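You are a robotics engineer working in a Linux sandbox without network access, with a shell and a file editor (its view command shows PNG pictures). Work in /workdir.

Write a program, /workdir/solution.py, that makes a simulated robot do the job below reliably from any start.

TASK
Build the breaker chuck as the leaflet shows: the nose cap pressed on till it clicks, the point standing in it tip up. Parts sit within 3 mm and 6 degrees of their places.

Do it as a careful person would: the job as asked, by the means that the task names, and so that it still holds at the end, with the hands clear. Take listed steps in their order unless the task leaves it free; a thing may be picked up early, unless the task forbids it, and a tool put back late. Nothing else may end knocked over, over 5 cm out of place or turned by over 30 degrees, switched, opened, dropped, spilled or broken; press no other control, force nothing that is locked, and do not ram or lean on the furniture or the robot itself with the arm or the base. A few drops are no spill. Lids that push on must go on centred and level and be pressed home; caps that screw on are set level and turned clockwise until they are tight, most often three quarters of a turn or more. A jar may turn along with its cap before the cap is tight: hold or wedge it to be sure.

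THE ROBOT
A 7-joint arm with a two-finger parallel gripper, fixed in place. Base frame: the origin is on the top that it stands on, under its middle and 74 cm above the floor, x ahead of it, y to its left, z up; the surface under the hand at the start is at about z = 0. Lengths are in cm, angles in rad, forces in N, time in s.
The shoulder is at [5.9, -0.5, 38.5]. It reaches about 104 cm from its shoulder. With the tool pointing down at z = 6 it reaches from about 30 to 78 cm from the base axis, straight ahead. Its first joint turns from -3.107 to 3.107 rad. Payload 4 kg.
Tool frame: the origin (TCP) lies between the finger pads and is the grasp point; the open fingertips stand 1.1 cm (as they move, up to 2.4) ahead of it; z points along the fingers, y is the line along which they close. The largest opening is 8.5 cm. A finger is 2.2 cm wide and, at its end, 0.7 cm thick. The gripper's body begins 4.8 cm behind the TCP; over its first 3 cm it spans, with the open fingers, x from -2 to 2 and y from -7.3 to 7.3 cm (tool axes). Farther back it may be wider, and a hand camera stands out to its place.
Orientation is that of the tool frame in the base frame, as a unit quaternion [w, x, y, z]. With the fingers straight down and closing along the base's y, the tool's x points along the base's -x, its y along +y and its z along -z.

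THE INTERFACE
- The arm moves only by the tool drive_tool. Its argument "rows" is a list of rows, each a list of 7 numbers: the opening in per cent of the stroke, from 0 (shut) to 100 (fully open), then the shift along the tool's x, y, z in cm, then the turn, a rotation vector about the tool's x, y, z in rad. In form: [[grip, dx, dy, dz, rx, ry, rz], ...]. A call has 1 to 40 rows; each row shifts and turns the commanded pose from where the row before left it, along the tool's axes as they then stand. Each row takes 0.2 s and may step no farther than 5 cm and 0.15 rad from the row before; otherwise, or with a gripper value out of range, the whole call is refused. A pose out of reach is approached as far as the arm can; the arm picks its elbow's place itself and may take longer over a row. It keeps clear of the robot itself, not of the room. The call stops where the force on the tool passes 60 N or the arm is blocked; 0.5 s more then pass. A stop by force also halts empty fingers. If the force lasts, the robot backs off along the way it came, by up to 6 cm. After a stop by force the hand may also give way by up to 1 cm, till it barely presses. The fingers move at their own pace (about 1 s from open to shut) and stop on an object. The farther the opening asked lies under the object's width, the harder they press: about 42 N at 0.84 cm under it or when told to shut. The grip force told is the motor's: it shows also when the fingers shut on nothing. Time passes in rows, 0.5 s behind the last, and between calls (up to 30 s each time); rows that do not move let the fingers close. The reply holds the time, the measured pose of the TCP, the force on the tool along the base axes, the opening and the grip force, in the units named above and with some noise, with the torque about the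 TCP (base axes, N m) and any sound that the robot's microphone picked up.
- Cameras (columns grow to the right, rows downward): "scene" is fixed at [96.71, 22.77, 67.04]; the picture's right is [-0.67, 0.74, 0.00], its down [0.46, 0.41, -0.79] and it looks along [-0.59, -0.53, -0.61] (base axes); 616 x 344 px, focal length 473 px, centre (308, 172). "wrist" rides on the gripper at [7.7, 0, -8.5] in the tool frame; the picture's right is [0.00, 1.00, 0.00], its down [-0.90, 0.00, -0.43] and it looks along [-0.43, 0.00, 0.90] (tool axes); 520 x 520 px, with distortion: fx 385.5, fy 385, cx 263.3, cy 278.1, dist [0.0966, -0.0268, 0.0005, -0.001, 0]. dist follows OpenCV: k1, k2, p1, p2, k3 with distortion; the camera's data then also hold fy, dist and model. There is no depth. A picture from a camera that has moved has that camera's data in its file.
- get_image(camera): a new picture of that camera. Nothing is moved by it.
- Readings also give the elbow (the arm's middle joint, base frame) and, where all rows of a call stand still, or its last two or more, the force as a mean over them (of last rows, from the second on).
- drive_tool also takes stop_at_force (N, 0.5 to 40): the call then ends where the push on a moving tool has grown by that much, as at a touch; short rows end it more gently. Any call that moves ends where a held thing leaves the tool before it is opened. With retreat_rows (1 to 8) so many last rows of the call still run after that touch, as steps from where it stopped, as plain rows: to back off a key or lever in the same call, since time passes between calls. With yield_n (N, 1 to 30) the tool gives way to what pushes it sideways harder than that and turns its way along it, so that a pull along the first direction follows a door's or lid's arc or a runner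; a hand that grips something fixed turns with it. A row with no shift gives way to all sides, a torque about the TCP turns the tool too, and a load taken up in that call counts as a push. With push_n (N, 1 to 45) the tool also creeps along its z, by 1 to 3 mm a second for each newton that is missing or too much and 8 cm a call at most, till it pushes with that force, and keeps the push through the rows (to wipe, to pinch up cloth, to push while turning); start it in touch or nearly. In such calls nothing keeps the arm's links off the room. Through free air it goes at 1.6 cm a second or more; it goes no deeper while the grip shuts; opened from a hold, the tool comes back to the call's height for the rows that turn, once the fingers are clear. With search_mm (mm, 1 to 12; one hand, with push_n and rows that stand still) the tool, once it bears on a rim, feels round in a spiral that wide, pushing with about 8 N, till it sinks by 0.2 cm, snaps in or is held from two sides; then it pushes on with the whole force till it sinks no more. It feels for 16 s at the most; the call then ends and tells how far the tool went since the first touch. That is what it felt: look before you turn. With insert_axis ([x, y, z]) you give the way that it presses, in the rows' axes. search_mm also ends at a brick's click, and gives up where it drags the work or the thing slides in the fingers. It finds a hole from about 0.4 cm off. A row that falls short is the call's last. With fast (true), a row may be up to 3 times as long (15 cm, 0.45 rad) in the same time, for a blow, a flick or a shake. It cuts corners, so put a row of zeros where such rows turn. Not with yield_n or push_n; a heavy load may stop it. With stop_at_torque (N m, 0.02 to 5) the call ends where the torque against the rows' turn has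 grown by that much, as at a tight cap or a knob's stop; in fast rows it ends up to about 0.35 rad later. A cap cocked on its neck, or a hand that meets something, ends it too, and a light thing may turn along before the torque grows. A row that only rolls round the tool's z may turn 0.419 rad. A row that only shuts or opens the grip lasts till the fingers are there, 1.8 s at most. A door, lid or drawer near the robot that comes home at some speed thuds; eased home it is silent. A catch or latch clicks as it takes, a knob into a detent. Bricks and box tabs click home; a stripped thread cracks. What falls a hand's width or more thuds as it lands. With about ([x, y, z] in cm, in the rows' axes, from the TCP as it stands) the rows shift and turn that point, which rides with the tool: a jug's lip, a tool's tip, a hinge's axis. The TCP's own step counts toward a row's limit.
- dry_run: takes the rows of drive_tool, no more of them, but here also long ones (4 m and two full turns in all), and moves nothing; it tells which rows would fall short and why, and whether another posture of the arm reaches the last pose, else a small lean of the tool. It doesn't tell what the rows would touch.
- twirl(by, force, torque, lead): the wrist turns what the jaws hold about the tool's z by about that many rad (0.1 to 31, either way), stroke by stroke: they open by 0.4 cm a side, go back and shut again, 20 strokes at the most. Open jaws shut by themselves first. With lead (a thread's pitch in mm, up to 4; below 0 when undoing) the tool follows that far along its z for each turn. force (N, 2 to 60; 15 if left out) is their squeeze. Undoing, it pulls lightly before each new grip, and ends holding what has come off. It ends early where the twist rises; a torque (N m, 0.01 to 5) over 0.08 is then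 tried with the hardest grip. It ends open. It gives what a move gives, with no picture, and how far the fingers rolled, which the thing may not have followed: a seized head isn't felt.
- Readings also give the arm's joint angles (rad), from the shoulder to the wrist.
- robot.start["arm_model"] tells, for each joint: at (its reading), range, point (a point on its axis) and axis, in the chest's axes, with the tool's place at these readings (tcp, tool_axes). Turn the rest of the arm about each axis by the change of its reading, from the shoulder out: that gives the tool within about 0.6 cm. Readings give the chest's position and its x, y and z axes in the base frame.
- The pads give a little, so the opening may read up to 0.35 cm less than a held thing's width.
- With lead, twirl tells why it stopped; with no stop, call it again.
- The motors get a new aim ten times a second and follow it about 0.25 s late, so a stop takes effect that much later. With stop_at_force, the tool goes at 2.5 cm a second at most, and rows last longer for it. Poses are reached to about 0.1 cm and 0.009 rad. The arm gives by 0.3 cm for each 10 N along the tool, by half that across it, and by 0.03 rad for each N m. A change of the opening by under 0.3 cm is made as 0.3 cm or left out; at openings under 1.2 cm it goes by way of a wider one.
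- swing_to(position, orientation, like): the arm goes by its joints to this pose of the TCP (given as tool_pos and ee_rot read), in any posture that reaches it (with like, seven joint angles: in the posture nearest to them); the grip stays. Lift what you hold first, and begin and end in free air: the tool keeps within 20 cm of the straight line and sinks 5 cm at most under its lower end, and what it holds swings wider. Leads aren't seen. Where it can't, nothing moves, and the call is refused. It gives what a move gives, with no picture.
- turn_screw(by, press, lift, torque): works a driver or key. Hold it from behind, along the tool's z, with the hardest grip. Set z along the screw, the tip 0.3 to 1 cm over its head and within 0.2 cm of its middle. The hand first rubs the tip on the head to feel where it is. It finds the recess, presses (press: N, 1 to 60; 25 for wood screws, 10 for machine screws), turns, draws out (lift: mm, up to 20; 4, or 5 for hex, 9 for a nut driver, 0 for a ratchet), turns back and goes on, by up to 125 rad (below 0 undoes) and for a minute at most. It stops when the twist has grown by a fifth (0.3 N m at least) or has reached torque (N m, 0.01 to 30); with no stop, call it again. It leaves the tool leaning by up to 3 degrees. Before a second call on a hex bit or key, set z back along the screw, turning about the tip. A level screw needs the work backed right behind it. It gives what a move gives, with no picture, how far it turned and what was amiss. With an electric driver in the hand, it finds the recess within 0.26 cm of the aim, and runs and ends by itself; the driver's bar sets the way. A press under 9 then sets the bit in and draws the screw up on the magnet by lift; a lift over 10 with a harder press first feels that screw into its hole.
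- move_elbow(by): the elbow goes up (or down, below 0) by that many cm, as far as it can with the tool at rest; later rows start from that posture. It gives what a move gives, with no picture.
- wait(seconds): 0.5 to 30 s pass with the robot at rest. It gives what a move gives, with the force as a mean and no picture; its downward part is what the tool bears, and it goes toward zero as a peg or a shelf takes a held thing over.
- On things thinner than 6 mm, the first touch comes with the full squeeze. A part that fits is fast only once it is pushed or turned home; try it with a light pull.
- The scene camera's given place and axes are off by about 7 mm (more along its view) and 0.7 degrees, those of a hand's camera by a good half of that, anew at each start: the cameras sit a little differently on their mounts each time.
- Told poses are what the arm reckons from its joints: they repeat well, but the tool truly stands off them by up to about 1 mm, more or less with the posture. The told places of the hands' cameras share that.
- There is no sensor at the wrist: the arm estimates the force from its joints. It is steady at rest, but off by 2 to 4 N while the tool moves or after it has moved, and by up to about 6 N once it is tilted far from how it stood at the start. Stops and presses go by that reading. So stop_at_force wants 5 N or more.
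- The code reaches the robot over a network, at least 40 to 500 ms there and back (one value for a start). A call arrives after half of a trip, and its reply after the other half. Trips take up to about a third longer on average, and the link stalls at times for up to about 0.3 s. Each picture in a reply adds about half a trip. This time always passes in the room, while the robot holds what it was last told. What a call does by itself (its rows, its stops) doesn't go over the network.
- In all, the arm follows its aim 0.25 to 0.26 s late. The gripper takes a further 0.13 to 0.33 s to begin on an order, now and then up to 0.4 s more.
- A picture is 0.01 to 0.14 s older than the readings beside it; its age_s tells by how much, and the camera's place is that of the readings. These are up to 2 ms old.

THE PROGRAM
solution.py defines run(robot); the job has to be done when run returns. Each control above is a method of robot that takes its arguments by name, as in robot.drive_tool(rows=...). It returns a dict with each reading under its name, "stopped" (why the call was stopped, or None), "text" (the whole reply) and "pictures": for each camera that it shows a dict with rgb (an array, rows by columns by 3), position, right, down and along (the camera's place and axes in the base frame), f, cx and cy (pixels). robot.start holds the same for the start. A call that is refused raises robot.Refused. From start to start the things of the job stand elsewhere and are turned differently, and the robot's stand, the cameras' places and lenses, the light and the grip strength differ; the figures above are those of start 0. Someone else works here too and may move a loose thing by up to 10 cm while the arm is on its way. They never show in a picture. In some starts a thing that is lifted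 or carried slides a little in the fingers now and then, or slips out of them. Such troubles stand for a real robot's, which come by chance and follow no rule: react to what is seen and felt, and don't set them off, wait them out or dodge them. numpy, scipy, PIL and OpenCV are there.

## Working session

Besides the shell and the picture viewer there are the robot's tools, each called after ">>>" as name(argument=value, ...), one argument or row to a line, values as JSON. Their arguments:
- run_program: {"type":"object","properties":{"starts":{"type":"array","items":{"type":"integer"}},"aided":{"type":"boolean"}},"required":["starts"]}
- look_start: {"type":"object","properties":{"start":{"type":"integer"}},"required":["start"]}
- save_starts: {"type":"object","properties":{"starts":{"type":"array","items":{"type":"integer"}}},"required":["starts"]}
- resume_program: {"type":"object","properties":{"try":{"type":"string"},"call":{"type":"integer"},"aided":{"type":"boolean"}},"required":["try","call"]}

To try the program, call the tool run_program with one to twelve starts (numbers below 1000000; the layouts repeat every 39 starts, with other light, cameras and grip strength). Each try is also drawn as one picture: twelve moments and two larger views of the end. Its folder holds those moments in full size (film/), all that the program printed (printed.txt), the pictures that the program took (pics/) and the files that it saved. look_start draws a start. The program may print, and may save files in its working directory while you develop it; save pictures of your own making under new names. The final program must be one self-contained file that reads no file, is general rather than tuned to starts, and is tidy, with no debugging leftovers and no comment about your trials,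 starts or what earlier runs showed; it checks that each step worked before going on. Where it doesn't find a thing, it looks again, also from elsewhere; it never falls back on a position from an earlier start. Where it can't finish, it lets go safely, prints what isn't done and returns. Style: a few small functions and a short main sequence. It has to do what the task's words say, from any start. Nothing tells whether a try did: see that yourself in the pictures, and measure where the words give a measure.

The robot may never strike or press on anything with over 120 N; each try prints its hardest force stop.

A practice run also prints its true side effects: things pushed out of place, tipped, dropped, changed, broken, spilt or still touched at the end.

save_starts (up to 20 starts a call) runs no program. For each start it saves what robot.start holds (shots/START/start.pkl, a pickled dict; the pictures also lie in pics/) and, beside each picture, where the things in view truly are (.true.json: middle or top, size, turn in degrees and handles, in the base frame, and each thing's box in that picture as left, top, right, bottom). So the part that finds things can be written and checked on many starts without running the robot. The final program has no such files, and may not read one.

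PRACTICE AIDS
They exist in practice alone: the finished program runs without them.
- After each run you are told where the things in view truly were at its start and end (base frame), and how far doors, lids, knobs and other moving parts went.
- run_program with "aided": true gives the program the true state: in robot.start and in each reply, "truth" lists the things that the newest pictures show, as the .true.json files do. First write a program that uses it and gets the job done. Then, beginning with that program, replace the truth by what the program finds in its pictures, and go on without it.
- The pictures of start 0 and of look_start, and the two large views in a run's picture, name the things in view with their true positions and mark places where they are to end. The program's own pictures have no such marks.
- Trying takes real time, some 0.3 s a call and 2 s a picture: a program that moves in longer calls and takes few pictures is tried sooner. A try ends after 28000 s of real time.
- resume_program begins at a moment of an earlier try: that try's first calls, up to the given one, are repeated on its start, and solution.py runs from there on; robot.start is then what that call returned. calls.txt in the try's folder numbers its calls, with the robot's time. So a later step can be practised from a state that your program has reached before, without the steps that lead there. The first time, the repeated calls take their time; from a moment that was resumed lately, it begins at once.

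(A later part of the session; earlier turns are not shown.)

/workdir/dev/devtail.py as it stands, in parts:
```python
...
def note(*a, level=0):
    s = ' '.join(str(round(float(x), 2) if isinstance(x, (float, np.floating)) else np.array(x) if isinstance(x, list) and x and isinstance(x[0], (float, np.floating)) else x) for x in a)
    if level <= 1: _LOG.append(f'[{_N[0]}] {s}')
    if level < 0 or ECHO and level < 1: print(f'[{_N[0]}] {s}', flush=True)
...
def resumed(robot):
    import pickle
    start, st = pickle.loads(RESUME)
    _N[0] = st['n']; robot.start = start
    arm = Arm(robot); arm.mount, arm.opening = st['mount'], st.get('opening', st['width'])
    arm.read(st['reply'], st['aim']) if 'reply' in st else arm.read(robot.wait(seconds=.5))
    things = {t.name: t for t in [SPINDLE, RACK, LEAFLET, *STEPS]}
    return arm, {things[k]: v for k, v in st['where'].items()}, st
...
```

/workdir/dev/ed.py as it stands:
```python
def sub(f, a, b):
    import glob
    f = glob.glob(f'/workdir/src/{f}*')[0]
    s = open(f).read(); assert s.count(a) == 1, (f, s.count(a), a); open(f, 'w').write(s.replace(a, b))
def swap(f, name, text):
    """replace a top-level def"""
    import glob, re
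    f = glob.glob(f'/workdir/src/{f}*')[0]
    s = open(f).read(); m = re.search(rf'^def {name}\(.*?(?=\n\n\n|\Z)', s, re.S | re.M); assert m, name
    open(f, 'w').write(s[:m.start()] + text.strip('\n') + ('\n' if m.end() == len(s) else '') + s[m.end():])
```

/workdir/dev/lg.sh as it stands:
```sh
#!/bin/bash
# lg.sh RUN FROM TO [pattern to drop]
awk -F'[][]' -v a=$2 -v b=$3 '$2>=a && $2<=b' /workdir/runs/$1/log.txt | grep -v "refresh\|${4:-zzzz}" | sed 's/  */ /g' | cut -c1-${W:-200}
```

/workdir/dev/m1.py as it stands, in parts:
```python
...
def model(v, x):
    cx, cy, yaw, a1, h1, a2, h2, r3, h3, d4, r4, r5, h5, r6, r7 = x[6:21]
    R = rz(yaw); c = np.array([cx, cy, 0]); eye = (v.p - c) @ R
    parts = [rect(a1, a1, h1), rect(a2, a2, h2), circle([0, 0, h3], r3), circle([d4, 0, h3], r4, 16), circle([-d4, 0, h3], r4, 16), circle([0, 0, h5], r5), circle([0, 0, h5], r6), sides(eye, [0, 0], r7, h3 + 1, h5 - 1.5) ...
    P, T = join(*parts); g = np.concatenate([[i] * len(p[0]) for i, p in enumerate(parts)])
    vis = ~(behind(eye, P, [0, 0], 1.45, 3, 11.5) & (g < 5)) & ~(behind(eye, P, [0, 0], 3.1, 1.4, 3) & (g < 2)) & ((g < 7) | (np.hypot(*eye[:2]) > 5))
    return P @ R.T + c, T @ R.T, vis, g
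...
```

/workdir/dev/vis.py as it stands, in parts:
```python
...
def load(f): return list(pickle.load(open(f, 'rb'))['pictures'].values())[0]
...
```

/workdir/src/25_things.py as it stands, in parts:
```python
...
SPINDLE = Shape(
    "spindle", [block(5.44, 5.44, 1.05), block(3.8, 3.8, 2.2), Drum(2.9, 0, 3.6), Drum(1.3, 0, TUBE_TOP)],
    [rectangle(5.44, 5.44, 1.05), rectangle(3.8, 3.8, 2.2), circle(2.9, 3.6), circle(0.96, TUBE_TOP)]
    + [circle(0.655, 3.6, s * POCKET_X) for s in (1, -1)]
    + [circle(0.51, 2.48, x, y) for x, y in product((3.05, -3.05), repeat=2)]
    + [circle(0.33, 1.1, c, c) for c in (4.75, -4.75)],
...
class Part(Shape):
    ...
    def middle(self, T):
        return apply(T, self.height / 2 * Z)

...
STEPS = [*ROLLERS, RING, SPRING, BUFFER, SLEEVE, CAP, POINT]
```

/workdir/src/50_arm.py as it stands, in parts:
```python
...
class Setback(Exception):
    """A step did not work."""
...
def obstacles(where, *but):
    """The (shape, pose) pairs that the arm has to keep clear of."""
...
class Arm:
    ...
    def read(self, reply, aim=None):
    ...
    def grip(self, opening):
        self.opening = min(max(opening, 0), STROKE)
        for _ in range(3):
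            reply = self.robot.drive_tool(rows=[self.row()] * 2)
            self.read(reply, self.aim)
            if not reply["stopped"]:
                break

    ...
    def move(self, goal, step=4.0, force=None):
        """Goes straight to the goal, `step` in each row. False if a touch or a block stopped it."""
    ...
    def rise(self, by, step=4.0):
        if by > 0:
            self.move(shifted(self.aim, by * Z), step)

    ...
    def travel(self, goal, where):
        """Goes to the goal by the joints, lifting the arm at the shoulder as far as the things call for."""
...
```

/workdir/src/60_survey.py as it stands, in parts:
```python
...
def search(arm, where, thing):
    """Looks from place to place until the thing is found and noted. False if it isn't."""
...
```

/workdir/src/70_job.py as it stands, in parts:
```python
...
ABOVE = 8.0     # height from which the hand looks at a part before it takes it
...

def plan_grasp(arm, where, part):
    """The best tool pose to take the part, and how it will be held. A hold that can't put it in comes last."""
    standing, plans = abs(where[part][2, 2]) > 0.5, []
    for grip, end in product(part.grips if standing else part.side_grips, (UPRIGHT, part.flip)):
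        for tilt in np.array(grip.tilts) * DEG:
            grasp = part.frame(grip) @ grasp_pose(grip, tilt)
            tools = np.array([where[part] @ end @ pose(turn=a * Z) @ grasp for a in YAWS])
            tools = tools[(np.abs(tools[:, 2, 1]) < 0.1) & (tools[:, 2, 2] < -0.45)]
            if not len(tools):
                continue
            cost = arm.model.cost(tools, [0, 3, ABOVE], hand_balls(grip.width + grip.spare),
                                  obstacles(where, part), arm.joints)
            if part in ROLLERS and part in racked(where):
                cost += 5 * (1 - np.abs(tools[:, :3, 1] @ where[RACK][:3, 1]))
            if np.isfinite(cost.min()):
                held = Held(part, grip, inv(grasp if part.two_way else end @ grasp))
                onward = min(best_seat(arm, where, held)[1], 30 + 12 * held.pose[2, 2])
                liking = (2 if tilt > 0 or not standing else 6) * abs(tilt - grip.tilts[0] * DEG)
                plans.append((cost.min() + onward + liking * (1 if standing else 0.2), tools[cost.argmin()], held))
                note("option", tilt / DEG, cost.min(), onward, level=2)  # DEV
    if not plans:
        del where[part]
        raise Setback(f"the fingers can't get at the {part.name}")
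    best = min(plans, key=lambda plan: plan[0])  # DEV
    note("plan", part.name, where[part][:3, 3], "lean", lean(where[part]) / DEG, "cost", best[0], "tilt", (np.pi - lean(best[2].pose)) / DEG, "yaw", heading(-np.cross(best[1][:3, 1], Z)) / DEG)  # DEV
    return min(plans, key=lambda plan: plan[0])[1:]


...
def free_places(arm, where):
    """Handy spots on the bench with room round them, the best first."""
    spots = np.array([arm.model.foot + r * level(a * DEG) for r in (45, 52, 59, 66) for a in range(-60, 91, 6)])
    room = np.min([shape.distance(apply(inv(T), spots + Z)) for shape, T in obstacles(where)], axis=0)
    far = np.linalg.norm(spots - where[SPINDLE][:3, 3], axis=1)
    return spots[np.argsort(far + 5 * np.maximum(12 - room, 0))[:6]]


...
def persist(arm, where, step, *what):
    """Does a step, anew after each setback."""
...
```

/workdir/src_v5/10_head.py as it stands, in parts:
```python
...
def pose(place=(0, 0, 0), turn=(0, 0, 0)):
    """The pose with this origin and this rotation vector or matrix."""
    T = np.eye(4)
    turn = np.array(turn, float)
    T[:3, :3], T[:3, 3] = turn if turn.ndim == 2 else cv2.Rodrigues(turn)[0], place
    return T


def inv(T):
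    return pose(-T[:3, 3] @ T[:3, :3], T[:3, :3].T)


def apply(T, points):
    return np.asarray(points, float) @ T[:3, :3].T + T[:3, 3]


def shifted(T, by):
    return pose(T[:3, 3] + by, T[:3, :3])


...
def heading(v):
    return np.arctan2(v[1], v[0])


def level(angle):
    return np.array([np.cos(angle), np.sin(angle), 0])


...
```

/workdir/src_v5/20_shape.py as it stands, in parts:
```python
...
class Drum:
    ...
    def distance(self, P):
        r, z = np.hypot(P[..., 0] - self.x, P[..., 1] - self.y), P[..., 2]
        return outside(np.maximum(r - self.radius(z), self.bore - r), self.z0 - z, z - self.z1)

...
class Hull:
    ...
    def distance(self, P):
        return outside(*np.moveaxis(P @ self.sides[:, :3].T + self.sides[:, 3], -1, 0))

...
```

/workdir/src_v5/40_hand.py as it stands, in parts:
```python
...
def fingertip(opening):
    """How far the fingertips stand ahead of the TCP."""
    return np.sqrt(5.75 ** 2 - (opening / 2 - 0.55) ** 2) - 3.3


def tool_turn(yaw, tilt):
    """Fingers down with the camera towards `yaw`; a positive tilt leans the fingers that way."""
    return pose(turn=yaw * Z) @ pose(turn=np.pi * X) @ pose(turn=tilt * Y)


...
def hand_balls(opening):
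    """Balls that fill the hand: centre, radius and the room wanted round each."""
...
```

```bash
cd /workdir; dev/lg.sh 027_start81 270 300 "travel" | cut -c1-150; cat > /tmp/e1.py <<'EOF'
exec(open('/workdir/dev/ed.py').read())
sub('70','''    if not plans:
        del where[part]
        raise Setback(f"the fingers can't get at the {part.name}")
''','''    if not plans:
        roll_clear(arm, where, part)
        raise Setback(f"the fingers can't get round the {part.name}")
''')
sub('70','''def plan_grasp(arm, where, part):''','''def room_at(where, places):
    """How far each place is from the nearest thing."""
    return np.min([shape.distance(apply(inv(T), places)) for shape, T in obstacles(where)], axis=0)


def roll_clear(arm, where, part):
    """Rolls a part that lies against something a little towards the open side, under the fingertips."""
    T, opening = where.pop(part), 1.5
    ways = np.array([level(heading(T[:3, 2]) + a) for a in (np.pi / 2, -np.pi / 2)])
    way = ways[room_at(where, part.middle(T) + 2 * ways).argmax()]
    top = part.middle(T) + (part.width / 2 + fingertip(opening)) * Z
    starts = list(product((0.7, 0.35, 0), heading(way) + np.array([0, np.pi])))
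    tools = np.array([pose(top - back * way) @ tool_turn(yaw, 0) for back, yaw in starts])
    cost = arm.model.cost(tools, [0, ABOVE], hand_balls(opening), obstacles(where)) - [9 * back for back, _ in starts]
    note("roll", part.middle(T), way, cost)  # DEV
    if abs(T[2, 2]) < 0.5 and np.isfinite(cost.min()):
        tool, back = tools[cost.argmin()], starts[cost.argmin()][0]
        arm.grip(opening)
        arm.travel(shifted(tool, ABOVE * Z), where)
        arm.move(shifted(tool, -0.5 * Z), 0.2, force=6)
        arm.move(shifted(arm.aim, -0.1 * Z))
        arm.move(shifted(arm.aim, 2 * (back + 0.8) * way), 0.15)
        note("rolled", arm.tool[:3, 3] - tool[:3, 3], arm.reply["ft_force"])  # DEV
        arm.rise(1, 0.2)


def plan_grasp(arm, where, part):''')
sub('70','''    room = np.min([shape.distance(apply(inv(T), spots + Z)) for shape, T in obstacles(where)], axis=0)
    far = np.linalg.norm(spots - where[SPINDLE][:3, 3], axis=1)
    return spots[np.argsort(far + 5 * np.maximum(12 - room, 0))[:6]]''','''    far = np.linalg.norm(spots - where[SPINDLE][:3, 3], axis=1)
    return spots[np.argsort(far + 5 * np.maximum(12 - room_at(where, spots + Z), 0))[:6]]''')
EOF
python /tmp/e1.py; cat > dev/x7.py <<'EOF'
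def run(robot):
    global ECHO
    arm, where, st = resumed(robot)
    part = [p for p in STEPS if p.name in st['label']][0]
    try:
        persist(arm, where, install, part); note('done', level=-1)
    except Setback as why: note('FAILED', why, level=-1)
EOF
python - <<'EOF'
import pickle
print([(r['n'],r['label']) for r in pickle.load(open('/workdir/runs/027_start81/records.pkl','rb')) if r['kind']=='state'][-12:])
EOF
```

```text
[270] rack [35.14 35.52 0. ] 0.84 part 0.6
[270] plan point [30.84 34.89 0.4 ] lean 0.0 cost 0.34 tilt 12.0 yaw -36.67
[274] gripped 1.8 30.2 off [-0.03 0. 0.04]
[277] in hand [-0.05 0.02 -1.92] -0.04 [0.34 0.58] w 1.56 23.6 SLID
[278] HEARD thud
[278] STOP the held thing left the tool; the commanded pose is now the measured one
[278] SETBACK the point slipped in the fingers 
[280] in hand [-0. -0. -0.] 0.03 [ 0.01 -0.02] w 0.84 0.1 
[280] look [48.92 36.13 0. ] [45. 25. 1.] 0.13
[284] spot point 0.58 [39.82 48.75 0.9 ] 90.0
[284] look [47.27 51.67 0.9 ] [30. 5. 1.] 0.17
[286] look [47.27 51.67 0.9 ] [-165. -5. 1.] 0.28
[290] inspect point 0.66 [47.19 51.56 0.9 ] 90.0 
[290] SETBACK the fingers can't get at the point 
[290] look [39.22 49.48 0. ] [60. 25. 1.] 0.12
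[293] spot point 0.69 [39.51 48.98 0.9 ] 90.0
[293] look [47.09 51.53 0.9 ] [15. 5. 1.] 0.18
[295] look [47.09 51.53 0.9 ] [-165. -5. 1.] 0.26
[299] inspect point 0.67 [47.19 51.55 0.9 ] 90.0 
[299] SETBACK the fingers can't get at the point 
[299] look [39.04 49.35 0. ] [60. 25. 1.] 0.12
[(308, 'point'), (317, 'setback point'), (317, 'point'), (326, 'setback point'), (326, 'point'), (335, 'setback point'), (335, 'point'), (344, 'setback point'), (344, 'point'), (353, 'setback point'), (353, 'point'), (362, 'setback point')]
```

>>> save_starts(
  starts=[81],
)

```text
shots/81: start.pkl, pics/000_scene.true.json, pics/000_wrist.true.json
```

```bash
cd /workdir; cat > dev/k6.py <<'EOF'
import re,glob
for d in sorted(glob.glob('runs/02[0-25-9]_*')+glob.glob('runs/03*')):
    Ls=[l.strip() for l in open(d+'/log.txt')]; part=''; k=0
    for i,l in enumerate(Ls):
        m=re.search(r'\] plan (.*?) \[',l)
        if m: part=m.group(1)
        if 'gripped' in l: k=0; w0=l.split()[2:4]; pushed=False
        if 'push' in l: pushed=True
        if 'in hand' in l:
            k+=1
            if 'SLID' in l and not pushed:
                nxt=[x for x in Ls[i+1:i+40] if 'SETBACK' in x or 'push' in x][:1]
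                print(d[5:],part[-8:],k,w0,re.sub(r'\s+',' ',l).split('TRUE')[0][:90],'->',nxt[0].split(']')[1][:30] if nxt else '')
EOF
python dev/k6.py
```

```text
020_start11 p sleeve 2 ['5.33', '23.6'] [161] in hand [-0.01 0. -1.05] -0.11 [0.21 0.73 0.41] w 5.33 23.7  ->  push [-0.04  0.03 -0.03
020_start15 fer ring 1 ['1.09', '34.5'] [133] in hand [0.14 0.09 0.1 ] 0.27 [0.64 0.76 0.75] w 1.09 34.6  ->  push [ 0.   -0.02  0.39
020_start17 ing ring 1 ['5.96', '23.0'] [80] in hand [-0.11 -0.01 -0.12] -0.17 [0.67 0.77 0.77] w 5.96 23.1  ->  push [ 0.08  0.08 -0.1 
020_start17 p sleeve 2 ['5.32', '23.7'] [158] in hand [-0.03 0.01 -0.29] 0.05 [0.53 0.77 0.77] w 5.32 23.8  ->  push [0.09 0.12 0.12
020_start23 p sleeve 1 ['5.35', '19.7'] [156] in hand [-0.07 -0. -0.44] -0.18 [0.43 0.67 0.66] w 5.35 0.4  ->  push [-0.   -0.06  0.03
021_start24 g roller 1 ['1.2', '19.3'] [48] in hand [-0. -0.02 -0.97] -0.05 [0.04 0.22] w 1.2 19.9  ->  push [-0.01  0.    0.15
021_start27 ing ring 1 ['5.93', '39.6'] [123] in hand [ 0.08 -0.04 -0.23] -12.63 [0.25 0.26 0.45] w 5.93 39.4  ->  push [0.02 0.   0.1 
021_start27 ing ring 2 ['5.93', '39.6'] [127] in hand [ 0. -0.01 -0.73] -0.03 [0.46 0.57 0.43] w 5.93 39.3  ->  push [0.02 0.   0.1 
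022_start41 ing ring 1 ['5.92', '27.5'] [84] in hand [-0.19 0.01 0.17] 0.12 [0.68 0.79 0.8 ] w 5.92 27.7 SLID ->  push [0.13 0.06 0.15
022_start77 p sleeve 1 ['5.32', '27.2'] [153] in hand [ 0.02 0.01 -1.45] 0.01 [0.02 0.1 0.11] w 4.33 0.0 SLID ->  SETBACK the grip sleeve slipp
025_start45 l spring 2 ['3.55', '35.6'] [112] in hand [ 0.02 -0.02 -0.58] -0.04 [0.28 0.74 0.74] w 3.55 36.0 SLID ->  push [-0.03  0.02 -0.04
025_start47 ing ring 2 ['5.97', '26.2'] [81] in hand [-0.12 -0.01 0.37] 0.54 [0.55 0.63 0.66] w 5.97 26.1 SLID ->  push [-0.03 -0.06  0.31
025_start48 point 1 ['1.79', '37.9'] [205] in hand [ 0.03 0.06 -0.22] -0.37 [0.8 0.89] w 1.79 38.0 SLID ->  push [ 0.    0.04 -0.14
025_start49 ing ring 1 ['5.96', '31.9'] [77] in hand [-0. 0.05 -0.16] 0.01 [0.62 0.71 0.77] w 5.96 31.4 SLID ->  push [ 0.02 -0.02 -0.08
025_start49 l spring 2 ['3.6', '31.0'] [103] in hand [ 0.12 -0. 0.14] 0.27 [0.46 0.62 0.68] w 3.6 30.9 SLID ->  push [-0.04 -0.02  0.06
025_start50 ing ring 2 ['5.92', '28.7'] [85] in hand [-0.02 -0.02 -0.11] 0.63 [0.54 0.63 0.66] w 5.92 28.9 SLID ->  push [ 0.02 -0.    0.05
025_start50 p sleeve 1 ['5.32', '29.8'] [179] in hand [ 0.02 -0.02 0.7 ] -0.08 [0.02 0.11 0.12] w 4.95 1.3 SLID ->  SETBACK the grip sleeve isn't
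025_start50 p sleeve 2 ['5.32', '29.8'] [180] in hand [ 0.01 -0.03 0.72] -0.07 [0.02 0.1 0.14] w 4.95 1.3 SLID ->  SETBACK the grip sleeve slipp
025_start52 p sleeve 2 ['5.37', '25.4'] [182] in hand [ 0.08 0.01 -0.22] 0.37 [0.47 0.57 0.58] w 5.31 25.6 SLID ->  push [-0.01  0.03 -0.02
025_start53 point 1 ['1.8', '20.7'] [271] in hand [0.02 0.02 0.3 ] -0.22 [0.83 0.91] w 1.8 20.6 SLID ->  push [0.05 0.05 0.2 
025_start82 ing ring 1 ['5.93', '32.3'] [78] in hand [-0.15 0.01 -0.11] -0.03 [0.62 0.77 0.75] w 5.93 32.6 SLID ->  push [-0.01  0.07 -0.04
025_start82 p sleeve 1 ['5.32', '33.5'] [154] in hand [-0.15 0.01 -0.67] -0.72 [0.13 0.69 0.6 ] w 5.32 33.3 SLID ->  push [0.1  0.03 0.03
025_start82 point 1 ['1.81', '32.4'] [207] in hand [ 0.03 0.02 -0.19] -0.27 [0.8 0.89] w 1.81 31.8 SLID ->  push [-0.02  0.06 -0.24
026_start56 ing ring 2 ['5.95', '29.3'] [82] in hand [-0.01 -0. -0.11] 0.07 [0.65 0.72 0.77] w 5.95 29.2 SLID ->  push [ 0.02  0.03 -0.02
026_start58 nose cap 2 ['3.6', '2.0'] [182] in hand [ 0.01 0. -0.59] -0.04 [0.45 0.59 0.57] w 3.6 1.6 SLID ->  push [ 0.01 -0.05 -0.  
026_start62 g roller 1 ['1.2', '19.5'] [28] in hand [ 0. -0.01 -0.51] -0.0 [-0.02 0.21] w 0.2 0.1 SLID ->  push [-0.01 -0.01 -0.06
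026_start62 ing ring 2 ['5.96', '18.7'] [94] in hand [ 0.02 0.01 -0.25] 0.03 [0.62 0.72 0.74] w 5.88 18.3 SLID ->  push [-0.04  0.09  0.05
026_start62 point 2 ['1.76', '20.2'] [226] in hand [ 0.03 0. -0.34] 0.18 [0.65 0.82] w 1.76 20.1 SLID ->  push [ 0.01  0.03 -0.09
027_start102 g roller 1 ['1.22', '21.6'] [30] in hand [-0. -0. -1.59] 0.03 [-0.01 0.34] w 0.19 0.0 SLID ->  push [-0.01  0.03 -0.04
027_start102 p sleeve 1 ['5.38', '22.6'] [188] in hand [-0.06 -0.01 -0.16] -0.26 [0.57 0.64 0.63] w 5.38 22.5 SLID ->  push [ 0.08  0.05 -0.09
027_start116 ing ring 1 ['5.95', '35.1'] [83] in hand [-0.12 -0. -0.08] -0.06 [0.69 0.78 0.75] w 5.95 34.1 SLID ->  push [ 0.05 -0.02 -0.1 
027_start72 point 1 ['1.79', '25.7'] [212] in hand [ 0.01 -0.01 -0.28] -0.34 [0.64 0.73] w 1.79 25.0 SLID ->  push [ 0.06 -0.05 -0.21
027_start76 nose cap 2 ['3.6', '2.2'] [185] in hand [ 0.08 0. -0.29] 0.2 [0.46 0.53 0.54] w 3.6 2.1 SLID ->  push [-0.04  0.06 -0.04
027_start80 point 1 ['1.76', '40.3'] [261] in hand [ 0.02 -0. -1.29] -0.01 [0.36 0.75] w 1.76 40.1 SLID ->  push [ 0.09 -0.03 -0.15
027_start81 ing ring 2 ['5.96', '29.6'] [112] in hand [-0.02 0.01 -0.16] -0.21 [0.61 0.69 0.71] w 5.96 29.8 SLID ->  push [-0.01 -0.   -0.16
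027_start81 p sleeve 2 ['5.32', '28.0'] [225] in hand [-0.15 0.01 -0.35] -1.37 [0.33 0.67 0.67] w 5.32 27.2 SLID ->  push [0.02 0.03 0.07
027_start81 point 1 ['1.8', '30.2'] [277] in hand [-0.05 0.02 -1.92] -0.04 [0.34 0.58] w 1.56 23.6 SLID ->  SETBACK the point slipped in 
027_start98 g roller 2 ['1.22', '20.4'] [60] in hand [ 0. 0. -0.19] 0.01 [-0.02 0.06] w 0.16 0.1 SLID ->  push [ 0.03 -0.   -0.03
027_start98 fer ring 1 ['3.33', '2.3'] [197] in hand [-0.1 -0.03 -1.88] -0.0 [0.11 0.27 0.33] w 3.2 0.1 SLID ->  SETBACK the buffer ring isn't
027_start98 fer ring 1 ['3.14', '3.4'] [219] in hand [-0.09 -0.02 -0.28] 0.08 [0.68 0.76 0.76] w 3.14 3.7 SLID ->  push [-0.02  0.03 -0.04
027_start98 point 2 ['1.79', '22.9'] [318] in hand [ 0.08 0.03 -0.31] 0.15 [0.59 0.74] w 1.79 22.6 SLID ->  push [-0.04 -0.04 -0.18
```

```bash
cd /workdir && wc -l src/*.py && cat src/10_head.py src/50_arm.py
```

```text
   73 src/10_head.py
  120 src/20_shape.py
  136 src/25_things.py
  129 src/30_view.py
  185 src/35_find.py
  112 src/40_hand.py
  130 src/50_arm.py
  194 src/60_survey.py
  406 src/70_job.py
 1485 total
"""Builds the breaker chuck: rollers, locking ring, spring, buffer ring, sleeve, nose cap, point.

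Lengths are in cm. A pose is a 4x4 matrix; a part's origin is the middle of its foot, z up its axis.
"""
from collections import namedtuple
from contextlib import suppress
from copy import copy
from dataclasses import dataclass, field, replace
from functools import cached_property
from itertools import product

import cv2
import numpy as np
from scipy.optimize import least_squares
from scipy.spatial import ConvexHull
from scipy.spatial.transform import Rotation


# ---------------------------------------------------------------- geometry

X, Y, Z = np.eye(3)
DEG = np.pi / 180
UPRIGHT = np.eye(4)


def unit(v):
    return v / (np.linalg.norm(v, axis=-1, keepdims=True) + 1e-12)


def wrap(angle):
    return (angle + np.pi) % (2 * np.pi) - np.pi


def pose(place=(0, 0, 0), turn=(0, 0, 0)):
    """The pose with this origin and this rotation vector or matrix."""
    T = np.eye(4)
    turn = np.array(turn, float)
    T[:3, :3], T[:3, 3] = turn if turn.ndim == 2 else cv2.Rodrigues(turn)[0], place
    return T


def inv(T):
    return pose(-T[:3, 3] @ T[:3, :3], T[:3, :3].T)


def apply(T, points):
    return np.asarray(points, float) @ T[:3, :3].T + T[:3, 3]


def shifted(T, by):
    return pose(T[:3, 3] + by, T[:3, :3])


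def turn_between(A, B):
    """The rotation vector from A to B, in A's axes."""
    return Rotation.from_matrix(A[:3, :3].T @ B[:3, :3]).as_rotvec()


def heading(v):
    return np.arctan2(v[1], v[0])


def level(angle):
    return np.array([np.cos(angle), np.sin(angle), 0])


def apart(A, B):
    return np.linalg.norm(A[:3, 3] - B[:3, 3])


def lean(T):
    """The angle between a pose's z axis and the vertical."""
    return np.arccos(np.clip(T[2, 2], -1, 1))


# ---------------------------------------------------------------- moving the arm

class Setback(Exception):
    """A step did not work."""


@dataclass
class Held:
    """A part with its grip and its pose in the tool's frame; the camera sees it `bias` away from there."""
    part: Part
    grip: Grip
    pose: np.ndarray
    bias: np.ndarray = field(default_factory=lambda: np.zeros(3))

    def tool_at(self, T):
        """The tool's pose when the part has pose T."""
        return T @ inv(self.pose)

    def balls(self):
        """Balls that fill the part, like those of the hand."""
        width, height = self.part.width, self.part.height
        n = int(np.ceil(height / width))
        centres = apply(self.pose, np.outer((np.arange(n) + 0.5) * height / n, Z))
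        return np.c_[centres, np.tile([np.hypot(width, height / n) / 2, 3], (n, 1))]


def obstacles(where, *but):
    """The (shape, pose) pairs that the arm has to keep clear of."""
    things = [(thing, T) for thing, T in where.items() if thing not in but] + [(STAND, UPRIGHT)]
    if RACK not in where or LEAFLET not in where:
        return things + [(UNSEEN, UPRIGHT)]
    behind = apply(inv(where[RACK]), where[LEAFLET][:3, 3])[1] > 0
    return things + [(WALL, where[RACK] @ pose(turn=(0 if behind else np.pi) * Z))]


class Arm:
    """The robot's controls, with the commanded pose (`aim`) and the measured one (`tool`) kept track of."""

    def __init__(self, robot):
        self.robot, self.model = robot, Kinematics(robot.start)
        self.mount, self.opening, self.held, self.heard, self.offsets = CAMERA, STROKE, None, "", []
        self.read(robot.start)

    def read(self, reply, aim=None):
        w, x, y, z = reply["ee_rot"]
        self.tool = pose(reply["tool_pos"], Rotation.from_quat([x, y, z, w]).as_matrix())
        self.joints, self.width = np.array(reply["joint angles"]), reply["grip_width"]
        self.heard += str(reply.get("heard") or "")
        self.aim = self.tool if aim is None or apart(aim, self.tool) > 1.5 else aim
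        self.reply = reply  # DEV
        if self.held and "left the tool" in str(reply.get("stopped")):
            raise Setback(f"the {self.held.part.name} slipped in the fingers")

    def row(self, shift=(0, 0, 0), turn=(0, 0, 0)):
        return [float(v) for v in (100 * min(self.opening / STROKE, 1), *shift, *turn)]

    def grip(self, opening):
        self.opening = min(max(opening, 0), STROKE)
        for _ in range(3):
            reply = self.robot.drive_tool(rows=[self.row()] * 2)
            self.read(reply, self.aim)
            if not reply["stopped"]:
                break

    def let_go(self, opening):
        self.held = None
        self.grip(opening)

    def move(self, goal, step=4.0, force=None):
        """Goes straight to the goal, `step` in each row. False if a touch or a block stopped it."""
        start, way, turn = self.aim, goal[:3, 3] - self.aim[:3, 3], turn_between(self.aim, goal)
        n = int(min(40, 1 + max(np.linalg.norm(way) / step, np.linalg.norm(turn) / 0.08)))
        rows = [self.row(way / n @ (start @ pose(turn=turn * i / n))[:3, :3], turn / n) for i in range(n)]
        reply = self.robot.drive_tool(rows=rows, **({"stop_at_force": force} if force else {}))
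        done = 1.0
        if reply["stopped"]:
            done = (np.array(reply["tool_pos"]) - start[:3, 3]) @ way / (way @ way + 1e-9)
        self.read(reply, shifted(start @ pose(turn=done * turn), done * way))
        return not reply["stopped"]

    def rise(self, by, step=4.0):
        if by > 0:
            self.move(shifted(self.aim, by * Z), step)

    def swing(self, posture, goal):
        x, y, z, w = Rotation.from_matrix(goal[:3, :3]).as_quat().tolist()
        try:
            reply = self.robot.swing_to(position=goal[:3, 3].tolist(), orientation=[w, x, y, z],
                                        like=posture.tolist())
            self.read(reply, goal)
        except self.robot.Refused:
            note("REFUSED", self.joints, posture, level=-1)  # DEV
            self.move(goal, force=15)
        if apart(self.tool, goal) > 1.5 or np.linalg.norm(turn_between(self.tool, goal)) > 0.15:
            raise Setback("the arm was stopped on its way")

    def travel(self, goal, where):
        """Goes to the goal by the joints, lifting the arm at the shoulder as far as the things call for."""
        end, balls = self.model.solve(goal[None])[0], hand_balls(self.width)
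        balls = np.vstack([balls, self.held.balls()]) if self.held else balls
        lift, routes = np.array([0, -1, 0, 0, 0, 0.5 * (abs(end[5]) < 1.4), 0]), []
        for a, b in product((0, 0.15, 0.3, 0.5, 0.8), repeat=2):
            stops = np.array([self.joints, self.joints + a * lift, end + b * lift, end])
            stops = stops.clip(*self.model.limits.T)
            path = np.vstack([np.linspace(p, q, n + 1)[1:] for p, q, n in zip(stops, stops[1:], (6, 30, 6))])
            costs = self.model.crowding(path, balls, obstacles(where))
            routes.append((costs.max() + costs.mean() + 1.5 * (a + b), stops))
        cost, stops = min(routes, key=lambda route: route[0])
        if not np.isfinite(cost + end.sum()):
            raise Setback("there is no free way")
        postures = [q for a, b in zip(stops, stops[1:])
                    for q in np.linspace(a, b, 1 + int(np.ceil(np.abs(b - a).max() / 1.3)))[1:]]
        note("travel", goal[:3, 3], "cost", cost, "lifts", stops[0, 1] - stops[1, 1], stops[3, 1] - stops[2, 1], len(postures), "q", end)  # DEV
        for q in postures[:-1]:
            self.swing(q, self.model.forward(q[None])[0][0])
        self.swing(end, goal)

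    def look(self):
        """A wrist picture. The camera's told pose, less its steady offset, is the finest reading of the tool's."""
        view = View(self.robot.get_image(camera="wrist")["pictures"]["wrist"])
        told = view.camera @ inv(CAMERA)
        self.offsets.append(self.tool[:3, 3] - told[:3, 3])
        self.tool = shifted(told, np.median(self.offsets, axis=0))
        view.camera = self.tool @ self.mount
        return view.without([(finger_shape(self.width), self.tool)])

    def overlook(self):
        return View(self.robot.get_image(camera="scene")["pictures"]["scene"])
```

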